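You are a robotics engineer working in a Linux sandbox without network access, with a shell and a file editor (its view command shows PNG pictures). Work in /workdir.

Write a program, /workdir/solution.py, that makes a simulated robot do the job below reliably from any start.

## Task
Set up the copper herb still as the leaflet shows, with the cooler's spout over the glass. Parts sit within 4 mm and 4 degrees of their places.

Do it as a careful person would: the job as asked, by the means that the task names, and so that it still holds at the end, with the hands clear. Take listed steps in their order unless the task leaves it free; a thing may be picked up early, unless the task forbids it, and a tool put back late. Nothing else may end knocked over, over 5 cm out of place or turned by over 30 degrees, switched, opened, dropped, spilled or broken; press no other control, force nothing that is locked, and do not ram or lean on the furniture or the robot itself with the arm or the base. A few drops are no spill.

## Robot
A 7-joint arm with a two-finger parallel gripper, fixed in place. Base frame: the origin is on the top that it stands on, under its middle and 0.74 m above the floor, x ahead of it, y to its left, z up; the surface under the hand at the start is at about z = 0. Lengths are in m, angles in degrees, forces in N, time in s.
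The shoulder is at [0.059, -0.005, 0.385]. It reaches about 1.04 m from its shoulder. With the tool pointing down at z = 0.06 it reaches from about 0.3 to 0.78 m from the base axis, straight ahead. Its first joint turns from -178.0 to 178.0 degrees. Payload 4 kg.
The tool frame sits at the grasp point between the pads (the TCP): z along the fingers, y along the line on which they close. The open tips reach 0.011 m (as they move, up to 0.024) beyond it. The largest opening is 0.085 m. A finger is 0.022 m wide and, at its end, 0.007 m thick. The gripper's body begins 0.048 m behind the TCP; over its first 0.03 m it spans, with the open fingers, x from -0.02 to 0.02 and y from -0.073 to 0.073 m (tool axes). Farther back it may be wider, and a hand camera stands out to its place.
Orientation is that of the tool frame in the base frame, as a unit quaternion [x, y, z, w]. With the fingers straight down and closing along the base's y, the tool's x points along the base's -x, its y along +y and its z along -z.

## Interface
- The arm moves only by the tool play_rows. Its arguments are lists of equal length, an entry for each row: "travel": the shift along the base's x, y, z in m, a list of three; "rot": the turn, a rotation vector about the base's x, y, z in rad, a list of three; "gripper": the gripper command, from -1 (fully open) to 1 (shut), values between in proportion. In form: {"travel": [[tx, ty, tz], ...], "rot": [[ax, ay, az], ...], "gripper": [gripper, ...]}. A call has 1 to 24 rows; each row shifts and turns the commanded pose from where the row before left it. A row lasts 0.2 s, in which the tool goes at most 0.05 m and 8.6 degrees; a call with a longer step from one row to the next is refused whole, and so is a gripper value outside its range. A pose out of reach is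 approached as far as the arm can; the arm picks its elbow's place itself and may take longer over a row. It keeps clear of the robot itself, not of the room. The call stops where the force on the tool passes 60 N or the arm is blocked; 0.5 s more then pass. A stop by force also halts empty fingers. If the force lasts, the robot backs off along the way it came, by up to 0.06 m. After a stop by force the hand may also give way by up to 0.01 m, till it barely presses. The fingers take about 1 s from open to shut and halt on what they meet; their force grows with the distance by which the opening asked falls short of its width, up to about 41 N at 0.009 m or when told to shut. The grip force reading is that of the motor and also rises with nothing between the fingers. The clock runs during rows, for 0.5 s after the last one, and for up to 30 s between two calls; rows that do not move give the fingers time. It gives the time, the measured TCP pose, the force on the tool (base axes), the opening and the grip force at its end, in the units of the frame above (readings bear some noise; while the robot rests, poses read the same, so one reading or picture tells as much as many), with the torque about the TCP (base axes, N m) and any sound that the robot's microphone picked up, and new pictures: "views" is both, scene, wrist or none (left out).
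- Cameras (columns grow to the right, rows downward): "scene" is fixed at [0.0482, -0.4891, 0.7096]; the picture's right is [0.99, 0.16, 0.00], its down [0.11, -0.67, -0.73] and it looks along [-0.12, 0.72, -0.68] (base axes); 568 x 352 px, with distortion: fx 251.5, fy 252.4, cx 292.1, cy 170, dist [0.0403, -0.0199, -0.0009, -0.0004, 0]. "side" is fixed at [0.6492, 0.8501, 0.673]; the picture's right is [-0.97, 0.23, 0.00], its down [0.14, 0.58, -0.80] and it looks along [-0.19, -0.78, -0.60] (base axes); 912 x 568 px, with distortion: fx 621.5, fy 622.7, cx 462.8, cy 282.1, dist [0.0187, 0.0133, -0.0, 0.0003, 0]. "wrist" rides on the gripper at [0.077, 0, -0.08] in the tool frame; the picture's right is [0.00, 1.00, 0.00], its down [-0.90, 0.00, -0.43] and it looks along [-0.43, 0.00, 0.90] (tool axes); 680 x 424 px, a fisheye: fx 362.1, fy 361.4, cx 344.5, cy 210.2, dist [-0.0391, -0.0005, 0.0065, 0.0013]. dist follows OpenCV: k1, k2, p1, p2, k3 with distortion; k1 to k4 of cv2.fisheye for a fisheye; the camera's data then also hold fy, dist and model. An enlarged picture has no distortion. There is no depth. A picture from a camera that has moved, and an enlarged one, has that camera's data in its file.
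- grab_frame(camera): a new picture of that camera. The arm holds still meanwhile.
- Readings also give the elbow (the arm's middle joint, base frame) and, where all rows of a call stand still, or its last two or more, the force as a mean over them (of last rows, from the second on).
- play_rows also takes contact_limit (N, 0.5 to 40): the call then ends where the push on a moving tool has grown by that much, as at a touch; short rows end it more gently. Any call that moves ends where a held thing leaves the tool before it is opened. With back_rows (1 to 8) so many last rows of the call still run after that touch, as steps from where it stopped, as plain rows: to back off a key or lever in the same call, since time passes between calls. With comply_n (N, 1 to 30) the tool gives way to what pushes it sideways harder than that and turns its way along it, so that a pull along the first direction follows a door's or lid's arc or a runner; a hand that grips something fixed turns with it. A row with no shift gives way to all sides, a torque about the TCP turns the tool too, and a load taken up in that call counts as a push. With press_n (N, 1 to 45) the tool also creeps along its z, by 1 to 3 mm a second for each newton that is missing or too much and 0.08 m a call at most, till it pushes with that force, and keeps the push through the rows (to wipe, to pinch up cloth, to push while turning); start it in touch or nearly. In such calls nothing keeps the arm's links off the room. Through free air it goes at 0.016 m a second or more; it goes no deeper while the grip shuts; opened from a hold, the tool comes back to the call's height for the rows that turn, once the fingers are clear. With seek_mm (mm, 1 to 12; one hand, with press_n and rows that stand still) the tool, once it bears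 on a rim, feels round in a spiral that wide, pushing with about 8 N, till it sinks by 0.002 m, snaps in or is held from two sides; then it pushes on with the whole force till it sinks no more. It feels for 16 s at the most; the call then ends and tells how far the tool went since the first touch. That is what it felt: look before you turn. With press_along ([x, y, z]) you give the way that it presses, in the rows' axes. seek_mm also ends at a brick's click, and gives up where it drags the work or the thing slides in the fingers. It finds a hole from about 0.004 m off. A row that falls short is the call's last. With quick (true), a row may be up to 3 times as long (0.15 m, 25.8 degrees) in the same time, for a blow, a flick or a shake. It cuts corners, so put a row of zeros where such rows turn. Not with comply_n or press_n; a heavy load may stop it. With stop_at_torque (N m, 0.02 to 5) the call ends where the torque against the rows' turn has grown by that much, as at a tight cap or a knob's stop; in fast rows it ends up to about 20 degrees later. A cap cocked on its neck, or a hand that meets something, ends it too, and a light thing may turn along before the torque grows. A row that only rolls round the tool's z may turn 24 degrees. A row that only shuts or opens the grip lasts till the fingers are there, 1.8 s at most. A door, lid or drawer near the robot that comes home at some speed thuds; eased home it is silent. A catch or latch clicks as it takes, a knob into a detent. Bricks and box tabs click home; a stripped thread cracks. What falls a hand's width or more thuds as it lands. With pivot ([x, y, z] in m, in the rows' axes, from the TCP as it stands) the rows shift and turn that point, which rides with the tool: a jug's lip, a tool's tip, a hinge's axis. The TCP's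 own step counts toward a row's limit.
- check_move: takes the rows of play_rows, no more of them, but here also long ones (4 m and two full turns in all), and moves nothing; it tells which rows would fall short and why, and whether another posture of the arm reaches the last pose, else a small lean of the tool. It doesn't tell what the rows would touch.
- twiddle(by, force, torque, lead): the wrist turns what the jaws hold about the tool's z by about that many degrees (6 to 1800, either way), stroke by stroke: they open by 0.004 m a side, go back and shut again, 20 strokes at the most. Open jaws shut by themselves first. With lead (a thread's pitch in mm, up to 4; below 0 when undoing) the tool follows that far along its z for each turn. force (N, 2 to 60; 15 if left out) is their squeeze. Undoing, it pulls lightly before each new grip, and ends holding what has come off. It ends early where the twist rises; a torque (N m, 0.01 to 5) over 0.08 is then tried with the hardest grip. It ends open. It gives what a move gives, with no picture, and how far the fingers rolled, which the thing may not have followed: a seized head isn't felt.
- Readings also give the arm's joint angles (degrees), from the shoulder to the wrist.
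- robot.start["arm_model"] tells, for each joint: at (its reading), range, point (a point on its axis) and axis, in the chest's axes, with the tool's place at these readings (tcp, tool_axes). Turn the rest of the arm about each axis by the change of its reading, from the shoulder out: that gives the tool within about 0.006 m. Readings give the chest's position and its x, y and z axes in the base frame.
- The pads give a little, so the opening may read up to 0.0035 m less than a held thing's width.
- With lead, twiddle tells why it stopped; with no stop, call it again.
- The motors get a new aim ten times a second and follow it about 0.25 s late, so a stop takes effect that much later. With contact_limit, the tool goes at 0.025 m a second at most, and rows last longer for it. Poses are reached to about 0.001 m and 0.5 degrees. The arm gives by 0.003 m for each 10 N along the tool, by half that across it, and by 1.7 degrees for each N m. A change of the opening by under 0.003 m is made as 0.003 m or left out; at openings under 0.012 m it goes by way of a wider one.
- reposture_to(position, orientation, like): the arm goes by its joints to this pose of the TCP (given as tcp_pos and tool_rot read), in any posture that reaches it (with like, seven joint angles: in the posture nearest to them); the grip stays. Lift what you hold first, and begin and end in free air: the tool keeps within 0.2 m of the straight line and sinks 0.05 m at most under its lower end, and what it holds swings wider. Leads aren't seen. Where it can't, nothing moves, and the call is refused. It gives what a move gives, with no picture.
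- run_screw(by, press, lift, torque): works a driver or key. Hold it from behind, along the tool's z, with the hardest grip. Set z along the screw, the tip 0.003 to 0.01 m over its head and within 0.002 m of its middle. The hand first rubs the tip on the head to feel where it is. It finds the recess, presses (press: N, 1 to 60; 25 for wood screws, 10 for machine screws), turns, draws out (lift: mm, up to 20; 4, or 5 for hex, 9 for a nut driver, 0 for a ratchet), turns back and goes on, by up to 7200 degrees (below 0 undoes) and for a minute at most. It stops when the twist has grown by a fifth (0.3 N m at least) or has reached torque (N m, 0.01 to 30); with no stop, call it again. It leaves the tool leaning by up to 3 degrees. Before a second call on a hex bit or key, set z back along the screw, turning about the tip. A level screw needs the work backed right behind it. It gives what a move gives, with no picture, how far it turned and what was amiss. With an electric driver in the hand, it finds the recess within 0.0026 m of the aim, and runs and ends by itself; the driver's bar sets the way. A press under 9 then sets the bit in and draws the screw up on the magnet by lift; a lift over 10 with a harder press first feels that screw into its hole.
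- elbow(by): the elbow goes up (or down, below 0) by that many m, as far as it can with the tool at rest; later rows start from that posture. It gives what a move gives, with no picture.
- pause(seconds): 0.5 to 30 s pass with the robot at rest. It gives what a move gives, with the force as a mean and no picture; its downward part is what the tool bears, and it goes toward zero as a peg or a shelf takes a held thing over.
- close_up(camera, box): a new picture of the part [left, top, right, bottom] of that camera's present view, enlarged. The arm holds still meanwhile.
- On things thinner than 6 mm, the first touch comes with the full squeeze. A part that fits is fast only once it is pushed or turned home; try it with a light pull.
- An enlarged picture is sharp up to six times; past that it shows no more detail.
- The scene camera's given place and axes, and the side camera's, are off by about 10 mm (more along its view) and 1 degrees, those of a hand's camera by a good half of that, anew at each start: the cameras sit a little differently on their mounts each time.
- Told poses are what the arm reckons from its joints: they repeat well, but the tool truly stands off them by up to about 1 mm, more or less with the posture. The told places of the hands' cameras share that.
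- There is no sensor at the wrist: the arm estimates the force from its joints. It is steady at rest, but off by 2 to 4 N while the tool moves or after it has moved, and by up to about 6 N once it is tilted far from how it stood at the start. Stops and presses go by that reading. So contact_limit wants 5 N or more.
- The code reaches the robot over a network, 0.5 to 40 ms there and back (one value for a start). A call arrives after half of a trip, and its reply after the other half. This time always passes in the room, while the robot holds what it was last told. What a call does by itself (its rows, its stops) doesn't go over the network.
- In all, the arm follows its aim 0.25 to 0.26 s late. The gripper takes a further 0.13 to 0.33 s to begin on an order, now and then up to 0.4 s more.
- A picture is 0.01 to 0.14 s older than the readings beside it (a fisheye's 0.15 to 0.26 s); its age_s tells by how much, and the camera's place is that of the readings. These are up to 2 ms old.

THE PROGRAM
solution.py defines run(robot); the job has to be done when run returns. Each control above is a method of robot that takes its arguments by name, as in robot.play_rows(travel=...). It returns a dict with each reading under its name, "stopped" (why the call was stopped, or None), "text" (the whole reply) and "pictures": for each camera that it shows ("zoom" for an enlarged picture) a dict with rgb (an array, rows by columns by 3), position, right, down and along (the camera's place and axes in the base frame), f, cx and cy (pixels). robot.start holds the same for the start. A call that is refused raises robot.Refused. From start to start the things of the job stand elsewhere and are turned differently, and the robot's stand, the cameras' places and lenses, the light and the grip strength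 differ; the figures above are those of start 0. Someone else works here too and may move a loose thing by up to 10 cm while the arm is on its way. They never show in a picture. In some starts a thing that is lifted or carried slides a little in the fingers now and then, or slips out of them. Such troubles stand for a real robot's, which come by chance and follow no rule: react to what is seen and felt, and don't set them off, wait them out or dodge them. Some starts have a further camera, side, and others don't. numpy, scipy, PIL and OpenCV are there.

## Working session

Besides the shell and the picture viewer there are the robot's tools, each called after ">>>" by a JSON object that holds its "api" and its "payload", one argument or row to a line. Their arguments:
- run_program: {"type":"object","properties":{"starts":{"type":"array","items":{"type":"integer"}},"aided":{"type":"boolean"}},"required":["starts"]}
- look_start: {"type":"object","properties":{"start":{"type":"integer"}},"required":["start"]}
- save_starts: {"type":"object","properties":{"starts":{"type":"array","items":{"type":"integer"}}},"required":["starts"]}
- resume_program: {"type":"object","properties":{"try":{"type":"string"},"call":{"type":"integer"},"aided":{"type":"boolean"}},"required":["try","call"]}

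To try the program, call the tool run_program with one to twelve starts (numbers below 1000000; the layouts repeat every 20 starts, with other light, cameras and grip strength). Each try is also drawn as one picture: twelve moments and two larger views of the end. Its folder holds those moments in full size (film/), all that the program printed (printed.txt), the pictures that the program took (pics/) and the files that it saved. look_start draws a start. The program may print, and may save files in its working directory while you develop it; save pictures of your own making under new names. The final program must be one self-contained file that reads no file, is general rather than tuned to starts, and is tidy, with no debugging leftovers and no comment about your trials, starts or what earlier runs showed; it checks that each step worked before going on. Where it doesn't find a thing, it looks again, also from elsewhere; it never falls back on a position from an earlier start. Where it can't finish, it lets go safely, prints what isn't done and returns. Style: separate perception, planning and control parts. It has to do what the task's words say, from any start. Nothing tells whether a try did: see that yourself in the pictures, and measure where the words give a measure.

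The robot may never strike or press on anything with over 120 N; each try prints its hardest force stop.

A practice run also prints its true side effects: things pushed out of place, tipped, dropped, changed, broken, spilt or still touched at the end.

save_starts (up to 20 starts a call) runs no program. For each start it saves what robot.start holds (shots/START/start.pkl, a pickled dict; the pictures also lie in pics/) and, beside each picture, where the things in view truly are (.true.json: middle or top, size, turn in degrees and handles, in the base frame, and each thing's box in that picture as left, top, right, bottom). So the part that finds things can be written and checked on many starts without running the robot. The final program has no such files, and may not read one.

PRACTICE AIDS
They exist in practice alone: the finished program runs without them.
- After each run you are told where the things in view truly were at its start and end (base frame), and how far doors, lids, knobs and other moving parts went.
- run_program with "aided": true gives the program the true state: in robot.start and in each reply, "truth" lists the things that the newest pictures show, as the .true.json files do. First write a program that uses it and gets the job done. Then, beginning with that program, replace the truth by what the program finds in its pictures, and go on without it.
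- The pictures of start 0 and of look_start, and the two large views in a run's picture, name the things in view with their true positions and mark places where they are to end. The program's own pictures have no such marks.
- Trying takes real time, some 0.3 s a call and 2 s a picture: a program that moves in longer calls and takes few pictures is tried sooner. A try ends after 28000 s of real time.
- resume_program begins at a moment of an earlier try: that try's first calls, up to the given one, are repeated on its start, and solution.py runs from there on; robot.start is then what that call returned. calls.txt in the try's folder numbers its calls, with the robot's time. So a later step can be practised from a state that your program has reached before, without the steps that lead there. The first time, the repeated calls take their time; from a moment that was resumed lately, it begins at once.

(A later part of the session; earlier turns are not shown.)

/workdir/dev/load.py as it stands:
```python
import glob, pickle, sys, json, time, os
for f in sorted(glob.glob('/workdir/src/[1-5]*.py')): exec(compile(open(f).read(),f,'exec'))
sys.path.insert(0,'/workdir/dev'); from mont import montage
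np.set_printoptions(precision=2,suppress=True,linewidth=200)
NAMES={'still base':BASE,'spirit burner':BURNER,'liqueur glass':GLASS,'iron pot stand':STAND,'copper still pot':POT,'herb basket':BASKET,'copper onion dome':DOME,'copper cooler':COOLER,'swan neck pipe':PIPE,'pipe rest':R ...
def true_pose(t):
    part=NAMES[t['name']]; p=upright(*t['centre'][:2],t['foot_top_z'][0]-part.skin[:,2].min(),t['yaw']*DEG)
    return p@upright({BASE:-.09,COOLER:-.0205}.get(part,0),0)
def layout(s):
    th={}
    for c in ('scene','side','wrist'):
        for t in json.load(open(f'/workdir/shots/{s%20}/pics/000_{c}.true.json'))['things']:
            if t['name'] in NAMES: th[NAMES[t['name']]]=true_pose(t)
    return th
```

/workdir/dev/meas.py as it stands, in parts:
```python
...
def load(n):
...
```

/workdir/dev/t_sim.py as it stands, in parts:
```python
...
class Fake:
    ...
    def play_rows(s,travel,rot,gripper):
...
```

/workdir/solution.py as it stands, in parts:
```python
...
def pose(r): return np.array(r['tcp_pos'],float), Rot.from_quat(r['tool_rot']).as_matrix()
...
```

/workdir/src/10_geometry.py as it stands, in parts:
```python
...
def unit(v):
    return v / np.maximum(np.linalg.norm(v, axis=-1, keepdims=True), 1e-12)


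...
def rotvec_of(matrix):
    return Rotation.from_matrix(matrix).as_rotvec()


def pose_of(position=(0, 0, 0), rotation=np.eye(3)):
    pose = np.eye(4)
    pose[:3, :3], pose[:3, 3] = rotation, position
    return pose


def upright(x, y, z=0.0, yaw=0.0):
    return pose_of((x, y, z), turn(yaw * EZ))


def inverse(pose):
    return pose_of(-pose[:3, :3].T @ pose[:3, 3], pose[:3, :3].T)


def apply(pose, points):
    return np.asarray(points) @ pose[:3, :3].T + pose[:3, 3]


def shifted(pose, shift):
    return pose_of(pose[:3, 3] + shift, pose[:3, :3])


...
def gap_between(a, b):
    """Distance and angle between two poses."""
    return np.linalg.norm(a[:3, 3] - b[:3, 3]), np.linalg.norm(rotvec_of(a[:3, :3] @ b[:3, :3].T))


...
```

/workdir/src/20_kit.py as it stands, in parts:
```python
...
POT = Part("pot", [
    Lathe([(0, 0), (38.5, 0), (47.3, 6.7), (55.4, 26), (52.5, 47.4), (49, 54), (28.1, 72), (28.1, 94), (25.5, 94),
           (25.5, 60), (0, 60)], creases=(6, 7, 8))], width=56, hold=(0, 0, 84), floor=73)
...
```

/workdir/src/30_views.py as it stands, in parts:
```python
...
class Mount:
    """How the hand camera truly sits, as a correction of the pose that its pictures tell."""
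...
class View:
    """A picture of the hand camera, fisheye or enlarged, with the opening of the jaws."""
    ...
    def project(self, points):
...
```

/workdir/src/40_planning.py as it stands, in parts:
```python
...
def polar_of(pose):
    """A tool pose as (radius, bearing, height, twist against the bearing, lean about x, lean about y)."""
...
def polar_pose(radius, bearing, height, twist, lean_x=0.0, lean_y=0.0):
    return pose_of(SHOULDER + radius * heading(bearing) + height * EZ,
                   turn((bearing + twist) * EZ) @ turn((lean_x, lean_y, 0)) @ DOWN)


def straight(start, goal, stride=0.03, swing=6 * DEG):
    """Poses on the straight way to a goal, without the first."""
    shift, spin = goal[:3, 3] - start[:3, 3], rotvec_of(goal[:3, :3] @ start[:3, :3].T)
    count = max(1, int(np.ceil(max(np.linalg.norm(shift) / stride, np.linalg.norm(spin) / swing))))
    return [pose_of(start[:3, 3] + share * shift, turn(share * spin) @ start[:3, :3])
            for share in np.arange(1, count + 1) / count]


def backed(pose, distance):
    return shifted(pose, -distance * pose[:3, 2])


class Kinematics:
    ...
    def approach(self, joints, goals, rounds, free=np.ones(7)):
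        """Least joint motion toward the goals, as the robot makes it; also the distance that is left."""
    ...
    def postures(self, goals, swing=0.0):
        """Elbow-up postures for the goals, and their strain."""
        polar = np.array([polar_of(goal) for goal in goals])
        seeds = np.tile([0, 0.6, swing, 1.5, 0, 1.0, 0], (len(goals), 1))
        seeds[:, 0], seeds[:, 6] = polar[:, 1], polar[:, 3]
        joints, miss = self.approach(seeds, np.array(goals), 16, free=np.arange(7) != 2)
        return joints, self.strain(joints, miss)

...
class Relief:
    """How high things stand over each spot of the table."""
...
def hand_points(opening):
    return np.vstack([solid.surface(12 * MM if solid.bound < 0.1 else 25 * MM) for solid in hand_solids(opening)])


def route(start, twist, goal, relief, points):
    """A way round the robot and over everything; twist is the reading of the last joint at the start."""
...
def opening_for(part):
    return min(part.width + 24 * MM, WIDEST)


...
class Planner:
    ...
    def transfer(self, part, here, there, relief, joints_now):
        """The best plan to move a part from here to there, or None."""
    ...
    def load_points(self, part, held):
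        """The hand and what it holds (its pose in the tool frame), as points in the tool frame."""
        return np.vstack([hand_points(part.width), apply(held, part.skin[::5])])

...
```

```bash
cd /workdir && cat > src/50_arm.py <<'E'


# ======================================================================================
# Control: the arm
# ======================================================================================

class Trouble(Exception):
    """Something didn't go as planned."""


class Arm:
    """The robot's motions and pictures, with its latest readings."""

    def __init__(self, robot):
        self.robot, self.mount = robot, Mount()
        self.asked = WIDEST
        self.read(robot.start)

    def read(self, reply):
        self.pose = pose_of(reply["tcp_pos"], Rotation.from_quat(reply["tool_rot"]).as_matrix())
        self.joints, self.width = np.radians(reply["joint angles"]), reply["grip_width"]
        self.force, self.stopped = np.array(reply["wrist_force"]), reply["stopped"]
        self.reply = reply

    def follow(self, poses, **options):
        """Runs through the poses, one to a row; False if the robot stopped on the way."""
        for first in range(0, len(poses), 24):
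            chain = [self.pose, *straight(self.pose, poses[first], 0.048, 8.4 * DEG), *poses[first + 1:first + 24]]
            travel = [(b[:3, 3] - a[:3, 3]).tolist() for a, b in zip(chain, chain[1:])]
            rot = [rotvec_of(b[:3, :3] @ a[:3, :3].T).tolist() for a, b in zip(chain, chain[1:])]
            for rows in (slice(k, k + 24) for k in range(0, len(travel), 24)):
                grip = [1 - 2 * self.asked / WIDEST] * len(travel[rows])
                self.read(self.robot.play_rows(travel=travel[rows], rot=rot[rows], gripper=grip, **options))
                if self.stopped:
                    return False
        return True

    def glide(self, goal, stride=0.03, **options):
        return self.follow(straight(self.pose, goal, stride), **options)

    def jaws(self, width):
        self.asked = float(np.clip(width, 0, WIDEST))
        still = [[0.0, 0.0, 0.0]]
        self.read(self.robot.play_rows(travel=still, rot=still, gripper=[1 - 2 * self.asked / WIDEST]))

    def reposture(self, pose, joints):
        try:
            self.read(self.robot.reposture_to(position=pose[:3, 3].tolist(), like=np.degrees(joints).tolist(),
                                              orientation=Rotation.from_matrix(pose[:3, :3]).as_quat().tolist()))
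        except self.robot.Refused:
            return False
        return not self.stopped

    def picture(self):
        return View(self.robot.grab_frame(camera="wrist")["pictures"]["wrist"], self.mount, self.width)

    def enlarged(self, box):
        reply = self.robot.close_up(camera="wrist", box=[int(round(side)) for side in box])
        return View(reply["pictures"]["zoom"], self.mount, self.width)
E
cat > dev/aided1.py <<'E'

import pickle
class Tap:
    """logs every call"""
    def __init__(s, robot): s.r=robot; s.start=robot.start; s.Refused=robot.Refused; s.log=[]; s.tag='start'; s.truth={}; s.last=robot.start; s.note('start',{},robot.start)
    def note(s,name,kw,r):
        if 'tcp_pos' in r: s.last=r
        for t in r.get('truth') or []: s.truth[t['name']]=t
        e={k:v for k,v in r.items() if k not in('pictures','arm_model')}; e.update(call=len(s.log),name=name,tag=s.tag,tcp=s.last['tcp_pos'],rot=s.last['tool_rot'],w=s.last['grip_width'],
            pics={c:{k:v for k,v in p.items() if k!='rgb'} for c,p in (r.get('pictures') or {}).items()}); s.log.append(e)
    def __getattr__(s,name):
        def f(**kw):
            r=getattr(s.r,name)(**kw); s.note(name,kw,r); return r
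        return f
NAMES={'still base':BASE,'spirit burner':BURNER,'liqueur glass':GLASS,'iron pot stand':STAND,'copper still pot':POT,'herb basket':BASKET,'copper onion dome':DOME,'copper cooler':COOLER,'swan neck pipe':PIPE,'pipe rest':REST}
def true_pose(t):
    part=NAMES[t['name']]; p=upright(*t['centre'][:2],t['foot_top_z'][0]-part.skin[:,2].min(),t['yaw']*DEG)
    return p@upright({BASE:-.09,COOLER:-.0205}.get(part,0),0)
def run(robot):
    tap=Tap(robot)
    try: job(tap)
    finally: pickle.dump(tap.log,open('log.pkl','wb'))
def job(tap):
    arm=Arm(tap); pl=Planner(tap.start); K=pl.kinematics; first=View(tap.start['pictures']['wrist'],arm.mount,0)
    def P(): return {NAMES[n]:true_pose(t) for n,t in tap.truth.items() if n in NAMES}
    def T(part): t=[t for n,t in tap.truth.items() if NAMES.get(n) is part][0]; return t['centre'],t['foot_top_z'],t['yaw'],t['tilt']
    def rel(skip=None): return Relief([(k,v) for k,v in P().items() if k is not skip]+[(PEDESTAL,np.eye(4))])
    def show(tag): print('  ',tag,'#%d'%(len(tap.log)-1),'z %.1f'%(arm.pose[2,3]/MM),'F',arm.force,'w %.1f'%(arm.width/MM),arm.reply['gripper_force'],arm.stopped or '',{k:v for k,v in arm.reply.items() if k not in ('stopped','text','time','tcp_pos','tool_rot','wrist_force','moment','grip_width','gripper_force','joint angles','elbow','pictures','truth','chest position','chest axes')} or '')
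    def go(goal,q=None,high=0.3):
        if q is None: q=K.postures([goal])[0][0]
        up=shifted(goal,max(high-goal[2,3],0)*EZ); a=shifted(arm.pose,max(high-arm.pose[2,3],0)*EZ)
        arm.follow(straight(arm.pose,a)+route(a,arm.joints[6],up,rel(),hand_points(WIDEST)))
        qq=K.approach(q[None],up[None],10)[0][0]
        if np.abs(arm.joints-qq).max()>15*DEG: print('   reposture',np.degrees(arm.joints-qq).round(),arm.reposture(up,qq))
        if up[2,3]>goal[2,3]: arm.glide(goal)
    def zoom(tag,part,pose,pad=1.15):
        tap.tag=tag; first.told=arm.pose@Mount.NOMINAL; u=first.project(apply(pose,part.skin)); c=(u.min(0)+u.max(0))/2; h=max((u.max(0)-u.min(0)).max()/2*pad+14,57)
        arm.enlarged(np.r_[np.maximum(c-h,0),np.minimum(c+h,first.size)])
    sgn=-1 if arm.pose[1,3]>0 else 1
    for b,r,z,rho,p in [(sgn*b,.5,.38,0,30) for b in(-80,-40,0,40,80)]+[(sgn*b,.38,.38,rho,10) for b,rho in((60,90),(20,90),(-20,-90),(-60,-90))]:
        go(polar_pose(r,b*DEG,z,rho*DEG,0,-p*DEG)); tap.tag='survey'; arm.picture()
    for part,(x,z) in ((BURNER,(0,15)),(GLASS,(202,15)),(STAND,(0,15)),(POT,(0,69)),(BASKET,(0,135)),(DOME,(0,170)),(COOLER,(135,101)),(PIPE,(67.5,176))):
        def target():
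            p=P(); t=p[BASE]@upright(x*MM,0,z*MM)
            if part in(BASKET,DOME):
                u=p[POT if part is BASKET else BASKET]; t[:3,3]=u[:3,3]+(66 if part is BASKET else 35)*MM*EZ
            if part is POT: t[:2,3]=p[STAND][:2,3]
            if part is PIPE: a,b=p[DOME][:3,3],p[COOLER][:3,3]; t=upright(*(a+b)[:2]/2,z*MM,np.arctan2(*(b-a)[1::-1]))
            return t
        for k in range(3):
            here=P()[part]; plan=pl.transfer(part,here,target(),rel(part),arm.joints)
            arm.asked=opening_for(part); go(backed(plan.pick,pl.HOVER),plan.posture,0.27); tap.tag='hover '+part.name; arm.picture()
            if gap_between(here,P()[part])[0]<0.002: break
            print('   MOVED',T(part))
        zoom('hover '+part.name,part,here); arm.glide(plan.pick,0.015); show('down'); zoom('open '+part.name,part,here)
        arm.jaws(0); show('shut'); zoom('shut '+part.name,part,here); held=inverse(arm.pose)@here; print('   ',T(part))
        arm.glide(shifted(arm.pose,pl.LIFT*EZ),0.01); show('lift'); zoom('lift '+part.name,part,arm.pose@held); print('   ',T(part))
        place=plan.place@inverse(plan.pick)@here@inverse(held); above=shifted(place,pl.LIFT*EZ)
        arm.follow(route(arm.pose,arm.joints[6],above,rel(part),pl.load_points(part,held))); show('above')
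        zoom('above '+part.name,part,arm.pose@held); arm.picture(); now=P()[part]; print('   ',T(part))
        d=target()[:3,3]-now[:3,3]; print('   fix',d/MM); goal=shifted(arm.pose,d)
        arm.glide(shifted(goal,0.02*EZ),0.01); print('   err',(arm.pose[:3,3]-goal[:3,3])/MM); show('near')
        arm.glide(shifted(goal,-0.012*EZ),0.0015,contact_limit=6); show('touch'); print('   err',(arm.pose[:3,3]-goal[:3,3])/MM)
        zoom('touch '+part.name,part,target()); print('   ',T(part))
        arm.jaws(part.width+0.016); show('open'); arm.glide(backed(arm.pose,0.08),0.015); zoom('done '+part.name,part,target()); print('   END',T(part),(P()[part]-target())[:3,3]/MM)
    c=target()[:3,3]
    for rho in (-90,0,90):
        g=polar_pose(*polar_of(pose_of(c,DOWN))[:2],0.42,rho*DEG,0,10*DEG); g=shifted(g,0.12*unit(g[:3,0]*[1,1,0])); go(g,high=0.4); tap.tag='end'; arm.picture(); arm.enlarged([150,0,540,390])
E
cat src/[1-5]*.py dev/aided1.py > solution.py; python3 -c "import solution"
```

```text
(no output)
```

>>> {"api": "run_program", "payload": {
  "starts": [0],
  "aided": true
}}

```text
start 0: the program crashed; ended at 174 s after 121 calls; force stops 0; side effects: none; picture: runs/007_start0/film.png
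truly, at the start (base frame, m): still base middle [0.355, 0.136, 0.058], turned 127.0 degrees; spirit burner middle [0.512, 0.245, 0.02], turned -6.0 degrees; iron pot stand middle [0.684, 0.347, 0.029], turned -154.0 degrees; copper still pot middle [0.68, 0.142, 0.047], turned -151.0 degrees; herb basket middle [0.811, 0.286, 0.022], turned -132.0 degrees; copper onion dome middle [0.153, -0.149, 0.044], turned 145.0 degrees; liqueur glass middle [0.231, -0.259, 0.034], turned 147.0 degrees; copper cooler middle [0.391, -0.158, 0.053], turned -104.0 degrees; swan neck pipe middle [0.546, -0.008, 0.074], turned -136.0 degrees; pipe rest middle [0.546, -0.008, 0.04], turned -136.0 degrees
truly, at the end (base frame, m): still base middle [0.355, 0.136, 0.058], turned 127.0 degrees; spirit burner middle [0.41, 0.063, 0.035], turned -22.0 degrees; iron pot stand middle [0.409, 0.064, 0.044], turned -100.0 degrees; copper still pot middle [0.409, 0.064, 0.113], turned -158.0 degrees; herb basket middle [0.826, 0.426, 0.022], turned -131.0 degrees; copper onion dome middle [0.153, -0.149, 0.044], turned 145.0 degrees; liqueur glass middle [0.287, 0.226, 0.049], turned -98.0 degrees; copper cooler middle [0.391, -0.158, 0.053], turned -104.0 degrees; swan neck pipe middle [0.546, -0.008, 0.074], turned -136.0 degrees; measuring jug middle [0.148, -0.46, 0.073], turned -65.0 degrees; lid middle [0.276, -0.615, 0.26], turned -150.0 degrees
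the tool got"}
   err [ 0.3  0.4 -3.4]
    ([0.409, 0.064, 0.113], [0.066, 0.16], -158.0, 0)
   open #101 z 159.6 F [-0.9  0.7 -0.1] w 71.9 0.0  {'mean force': [-1.1, 0.6, -0.55], "joints allow a turn about the tool's z of": [360.0, -130.0]}
   END ([0.409, 0.064, 0.113], [0.066, 0.16], -158.0, 0) [ 0.  0. -3.]
   plan herb basket: cost 3.7 pick 0.7 q [ 28.  67.   0.  48.  21.  48. 128.] -> [23. 34.  0. 92. 12. 76. 24.]
   down #108 z 52.4 F [-1.2 -0.1  0.5] w 79.9 0.0  {"joints allow a turn about the tool's z of": [330.0, -50.0]}
   shut #110 z 52.9 F [-1.7  0.3  0.5] w 0.0 25.6  {'mean force': [-1.47, 0.24, 0.5], "joints allow a turn about the tool's z of": [330.0, -50.0]}
    ([0.826, 0.426, 0.022], [0.0, 0.043], -131.0, 0)
   lift #112 z 93.0 F [-0.1  0.1  0.7] w 0.0 25.3  {"joints allow a turn about the tool's z of": [330.0, -50.0]}
    ([0.826, 0.426, 0.022], [0.0, 0.043], -131.0, 0)
   above #114 z 224.3 F [-1.4  1.1 -1.5] w 0.0 25.6  {"joints allow a turn about the tool's z of": [280.0, -210.0]}
    ([0.826, 0.426, 0.022], [0.0, 0.043], -131.0, 0)
   fix [-417. -362.  132.]
   err [-0.7 -0.2 20.2]
   near #119 z 376.5 F [-0.3  1.8 -2.2] w 0.0 25.6  {"joints allow a turn about the tool's z of": [150.0, -120.0]}
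   touch #120 z 342.9 F [-0.3  2.  -0.2] w 0.0 25.7  {"joints allow a turn about the tool's z of": [170.0, -120.0]}
   err [ -0.6  -0.2 -13.4]
Traceback (most recent call last):
  File "solution.py", line 794, in run
    try: job(tap)
         ~~~^^^^^
  File "solution.py", line 837, in job
    zoom('touch '+part.name,part,target()); print('   ',T(part))
    ~~~~^^^^^^^^^^^^^^^^^^^^^^^^^^^^^^^^^^
  File "solution.py", line 811, in zoom
    arm.enlarged(np.r_[np.maximum(c-h,0),np.minimum(c+h,first.size)])
    ~~~~~~~~~~~~^^^^^^^^^^^^^^^^^^^^^^^^^^^^^^^^^^^^^^^^^^^^^^^^^^^^^
  File "solution.py", line 772, in enlarged
    reply = self.robot.close_up(camera="wrist", box=[int(round(side)) for side in box])
  File "solution.py", line 786, in f
    r=getattr(s.r,name)(**kw); s.note(name,kw,r); return r
Refused: -653 is not a number from 0 to 424
```

```bash
cd /workdir && sed 's/{"joints allow[^}]*}//; s/, "joints allow[^}]*}/}/' runs/007_start0/printed.txt | cut -c1-330 | head -70; python3 - <<'E'
import pickle
L=pickle.load(open('/workdir/runs/007_start0/log.pkl','rb'))
for e in L[100:112]:
    print(e['call'],e['name'],e['tag'],e['tcp'],[ (t['name'],t['centre']) for t in e.get('truth') or [] if t['name']=='herb basket'])
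print({t['name'] for e in L for t in e.get('truth') or []})
print(L[99]['text'])
E
```

```text
   reposture [13. -0. 16. -0. -6.  1.  6.] True
   reposture [16. -0. 19.  1. -9. -1.  8.] True
   reposture [18.  0. 21.  0. -8.  1.  8.] True
   reposture [-16.   1. -21.  -1.   5.  -1.  -6.] True
   reposture [-16.   1. -20.  -0.   5.  -1.  -5.] True
   reposture [-19.   2. -24.  -1.   6.   2.  -7.] True
   plan spirit burner: cost 6.6 pick 0.8 q [35. 68.  0. 50.  8. 85. 17.] -> [19. 49.  0. 94.  8. 61. 13.]
   down #30 z 34.5 F [-0.5  2.2 -1.1] w 72.3 0.1  
   shut #32 z 34.6 F [-0.6  2.2 -0.5] w 47.5 39.6  {'mean force': [-0.53, 2.16, -0.89]}
    ([0.511, 0.245, 0.02], [0.0, 0.04], -6.0, 0)
   lift #34 z 74.7 F [ 0.2  2.3 -3.4] w 47.5 39.3  
    ([0.511, 0.244, 0.06], [0.04, 0.08], -6.0, 0)
   above #36 z 89.3 F [-0.5  1.3 -2.4] w 47.5 39.7  
    ([0.409, 0.065, 0.075], [0.055, 0.095], -22.0, 0)
   fix [  0.16335208  -0.8771959  -40.        ]
   err [ 0.33664792  0.1771959  20.1       ]
   near #39 z 69.4 F [-0.2  2.  -2.4] w 47.5 39.2  
   touch #40 z 49.6 F [-0.5  1.4 -1. ] w 47.5 39.2 stopped in row 16: the force on the tool changed by as much as was asked; the commanded pose now lies on the row's line, as far along as the tool got 
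   err [ 0.13664792 -0.1228041   0.3       ]
    ([0.41, 0.063, 0.035], [0.015, 0.055], -22.0, 0)
   open #42 z 49.6 F [-0.5  1.3 -1.1] w 64.4 0.0  {'mean force': [-0.46, 1.32, -1.06]}
   END ([0.41, 0.063, 0.035], [0.015, 0.055], -22.0, 0) [ 0.83664792 -1.1228041   0.        ]
   plan glass: cost 0.9 pick 0.7 q [-34.  38.   0. 115.  24.  46.  27.] -> [ 70.  35.   0. 119.  29.  44.  33.]
   down #49 z 69.2 F [-0.3  1.4  0. ] w 72.3 0.1  
   shut #51 z 69.4 F [-0.4  1.7  0.1] w 45.9 39.8  {'mean force': [-0.34, 1.58, 0.14]}
    ([0.231, -0.258, 0.034], [0.0, 0.068], 147.0, 0)
   lift #53 z 110.2 F [-0.3  1.  -3. ] w 45.9 40.2  
    ([0.231, -0.258, 0.075], [0.041, 0.109], 147.0, 0)
   above #55 z 123.6 F [-1.5  0.2 -1.7] w 45.9 39.7  
    ([0.287, 0.224, 0.089], [0.054, 0.123], -98.0, 0)
   fix [  0.59671741   1.44717713 -39.        ]
   err [-0.29671741  0.55282287 19.8       ]
   near #58 z 104.4 F [-1.7  0.8 -1. ] w 45.9 39.5  
   touch #59 z 84.0 F [-0.9  0.1  0.4] w 45.9 40.1 stopped in row 18: the force on the tool changed by as much as was asked; the commanded pose now lies on the row's line, as far along as the tool got 
   err [-0.29671741  0.45282287 -0.6       ]
    ([0.287, 0.226, 0.049], [0.015, 0.083], -98.0, 0)
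   open #61 z 84.0 F [-0.5  0.2 -0.2] w 64.0 0.1  {'mean force': [-0.64, 0.16, -0.06]}
   END ([0.287, 0.226, 0.049], [0.015, 0.083], -98.0, 0) [-0.59671741  0.55282287  0.        ]
   plan pot stand: cost 5.5 pick 0.2 q [ 22.  66.   0.  42. -10.  64.  53.] -> [  3.  36.   0. 108. -14.  44. 136.]
   reposture [ -5.   2. -23.  -2.  21.   1.  -6.] True
   down #69 z 61.8 F [0.5 0.  0.6] w 30.0 0.0  
   shut #71 z 61.7 F [-0.1 -0.5  1.1] w 5.9 39.8  {'mean force': [0.23, -0.24, 0.57]}
    ([0.684, 0.348, 0.029], [0.0, 0.058], -156.0, 0)
   lift #73 z 101.8 F [ 0.3  0.6 -2.8] w 5.9 40.1  
    ([0.684, 0.347, 0.069], [0.04, 0.099], -156.0, 0)
   above #75 z 116.0 F [-0.7  1.3 -1.9] w 5.9 39.8  
    ([0.41, 0.065, 0.083], [0.054, 0.113], -100.0, 0)
   fix [ -0.83664792  -0.8771959  -39.        ]
   err [-0.46335208  0.8771959  20.4       ]
   near #78 z 97.4 F [-0.7  0.7 -2.2] w 5.9 40.1  
   touch #79 z 77.1 F [-0.6  1.4 -2.6] w 5.9 40.0 stopped in row 17: the force on the tool changed by as much as was asked; the commanded pose now lies on the row's line, as far along as the tool got 
   err [-0.56335208  0.9771959   0.1       ]
    ([0.409, 0.064, 0.044], [0.015, 0.074], -100.0, 0)
   open #81 z 77.1 F [-0.4  1.4 -0.3] w 22.1 0.0  {'mean force': [-0.52, 1.18, -0.79]}
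   END ([0.409, 0.064, 0.044], [0.015, 0.073], -100.0, 0) [-0.16335208 -0.1228041   0.        ]
   plan pot: cost 0.0 pick 0.0 q [ 13.  56.   0.  58.  -0.  66. 121.] -> [ 10.  18.   0. 117.  -0.  45. 117.]
   reposture [ -6.   2. -18.  -1.  14.   2.  -7.] True
   down #89 z 93.0 F [-1.  -0.3 -0.4] w 80.5 0.0  
   shut #91 z 93.3 F [-0.4 -0.2 -0.6] w 55.4 40.6  {'mean force': [-0.82, -0.54, -0.71]}
    ([0.68, 0.142, 0.047], [0.0, 0.094], -151.0, 0)
   lift #93 z 133.9 F [-0.1 -0.2 -4.4] w 55.4 40.7  
    ([0.68, 0.143, 0.088], [0.041, 0.135], -151.0, 0)
   above #95 z 201.9 F [-1.5  1.4 -2.1] w 55.4 40.4  
    ([0.408, 0.064, 0.156], [0.108, 0.203], -158.0, 0)
   fix [  1.   0. -39.]
   err [-0.1  0.1 19.6]
   near #98 z 182.5 F [-1.5  1.6 -3.2] w 55.4 40.1  
   touch #99 z 159.5 F [-1.   0.6 -2.9] w 55.4 40.2 stopped in row 20: the force on the tool changed by as much as was asked; the commanded pose now lies on the row's line, as far along as the tool got 
   err [ 0.3  0.4 -3.4]
    ([0.409, 0.064, 0.113], [0.066, 0.16], -158.0, 0)
100 close_up touch pot [0.4099, 0.0635, 0.1595] [('herb basket', [0.811, 0.286, 0.022])]
101 play_rows touch pot [0.41, 0.0635, 0.1596] [('herb basket', [0.811, 0.286, 0.022])]
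102 play_rows touch pot [0.41, 0.064, 0.2398] [('herb basket', [0.811, 0.286, 0.022])]
103 close_up done pot [0.41, 0.064, 0.2398] [('herb basket', [0.811, 0.286, 0.022])]
104 play_rows done pot [0.7726, 0.294, 0.2694] [('herb basket', [0.811, 0.286, 0.022])]
105 play_rows done pot [0.7723, 0.295, 0.1349] [('herb basket', [0.811, 0.286, 0.022])]
106 grab_frame hover herb basket [0.7723, 0.295, 0.1349] [('herb basket', [0.811, 0.286, 0.022])]
107 close_up hover herb basket [0.7723, 0.295, 0.1349] [('herb basket', [0.811, 0.286, 0.022])]
108 play_rows hover herb basket [0.8089, 0.2855, 0.0524] [('herb basket', [0.821, 0.384, 0.03])]
109 close_up open herb basket [0.8089, 0.2855, 0.0524] [('herb basket', [0.821, 0.387, 0.031])]
110 play_rows open herb basket [0.8088, 0.2854, 0.0529] [('herb basket', [0.826, 0.426, 0.022])]
111 close_up shut herb basket [0.8088, 0.2854, 0.0529] [('herb basket', [0.826, 0.426, 0.022])]
{'liqueur bottle', 'swan neck pipe', 'wicker basket', 'spirit burner', 'copper still pot', 'vodka bottle', 'liqueur glass', 'leaflet', 'lid', 'measuring jug', 'herb basket', 'funnel', 'iron pot stand', 'pipe rest', 'still base', 'copper onion dome', 'copper cooler', 'ball of twine', 'glass storage jar'}
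time: 136.2
tcp_pos: [0.4099, 0.0635, 0.1595]
tool_rot: [0.448, 0.894, -0.002, 0.001]
wrist_force: [-1.0, 0.6, -2.9]
moment: [-0.12, -0.23, -0.03]
grip_width: 0.0554
gripper_force: 40.2
joint angles: [10.0, 30.2, -0.4, 122.5, 1.0, 27.4, 115.6]
elbow: [0.2689, 0.0318, 0.748]
joints allow a turn about the tool's z of: [360.0, -130.0]
chest position: [0.0001, -0.0001, 0.3849]
chest axes: [[1.0, 0.0, 0.0], [0.0, 1.0, 0.0], [0.0, 0.0, 1.0]]
stopped in row 20: the force on the tool changed by as much as was asked; the commanded pose now lies on the row's line, as far along as the tool got
```

View /workdir/runs/007_start0/film.png

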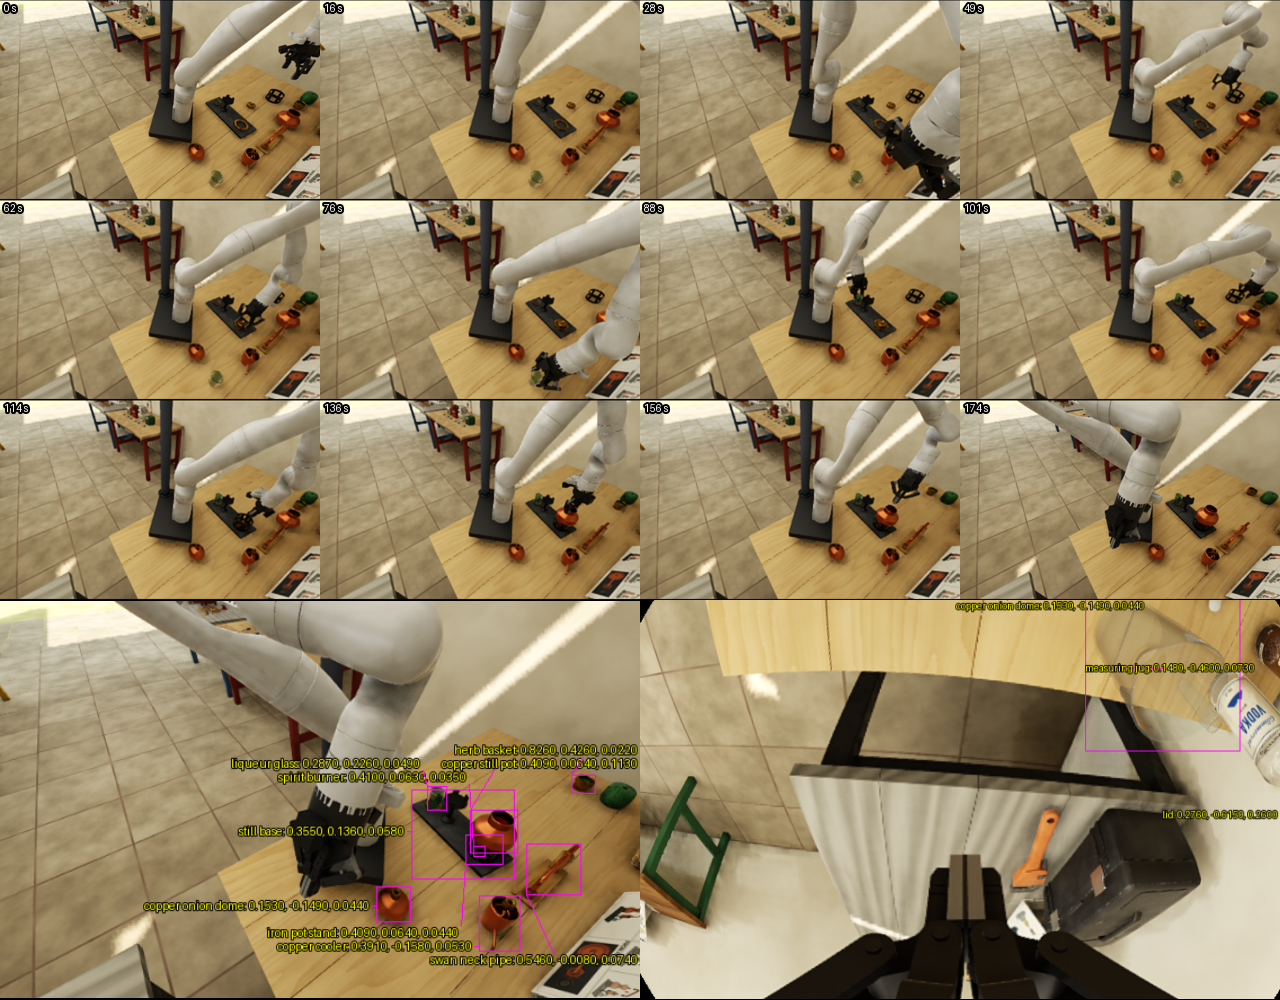

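```bash
cd /workdir
python3 - <<'E'
s=open('/workdir/dev/aided1.py').read()
s=s.replace("'chest position','chest axes')","'chest position','chest axes','mean force',\"joints allow a turn about the tool's z of\")").replace("arm.stopped or ''","(arm.stopped or '')[:70]")
s=s.replace(">15*DEG: print(",">28*DEG: print(").replace("(POT,(0,69))","(POT,(0,66))")
s=s.replace('''            if gap_between(here,P()[part])[0]<0.002: break
            print('   MOVED',T(part))
        zoom('hover '+part.name,part,here); arm.glide(plan.pick,0.015); show('down'); zoom('open '+part.name,part,here)
''','''            if gap_between(here,P()[part])[0]<0.002:
                zoom('hover '+part.name,part,here); arm.glide(plan.pick,0.015); zoom('open '+part.name,part,here); arm.picture()
                if gap_between(here,P()[part])[0]<0.002: break
                arm.glide(backed(arm.pose,0.09))
            tap.pause(seconds=2); tap.grab_frame(camera='side' if 'side' in tap.start['pictures'] else 'scene'); arm.picture(); print('   MOVED',here[:2,3],T(part))
''')
s=s.replace("d=target()[:3,3]-now[:3,3]; print('   fix',d/MM); goal","print('   slide',((inverse(arm.pose)@now)[:3,3]-held[:3,3])/MM)\n        if arm.width<0.002: print('LOST',arm.reply['text']); tap.pause(seconds=3); tap.grab_frame(camera='side'); print(T(part)); return\n        d=target()[:3,3]-now[:3,3]; goal")
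s=s.replace("print('   err',(arm.pose[:3,3]-goal[:3,3])/MM); show('near')","pass")
s=s.replace("import pickle\n","import pickle\nnp.set_printoptions(precision=1,suppress=True,linewidth=200)\n")
s=s.replace("    c=target()[:3,3]\n","    c=target()[:3,3]\n    for part in NAMES.values(): print(part.name,T(part))\n")
open('/workdir/dev/aided1.py','w').write(s)
E
cat src/[1-5]*.py dev/aided1.py > solution.py; python3 -c "import solution"
```

```text
(no output)
```

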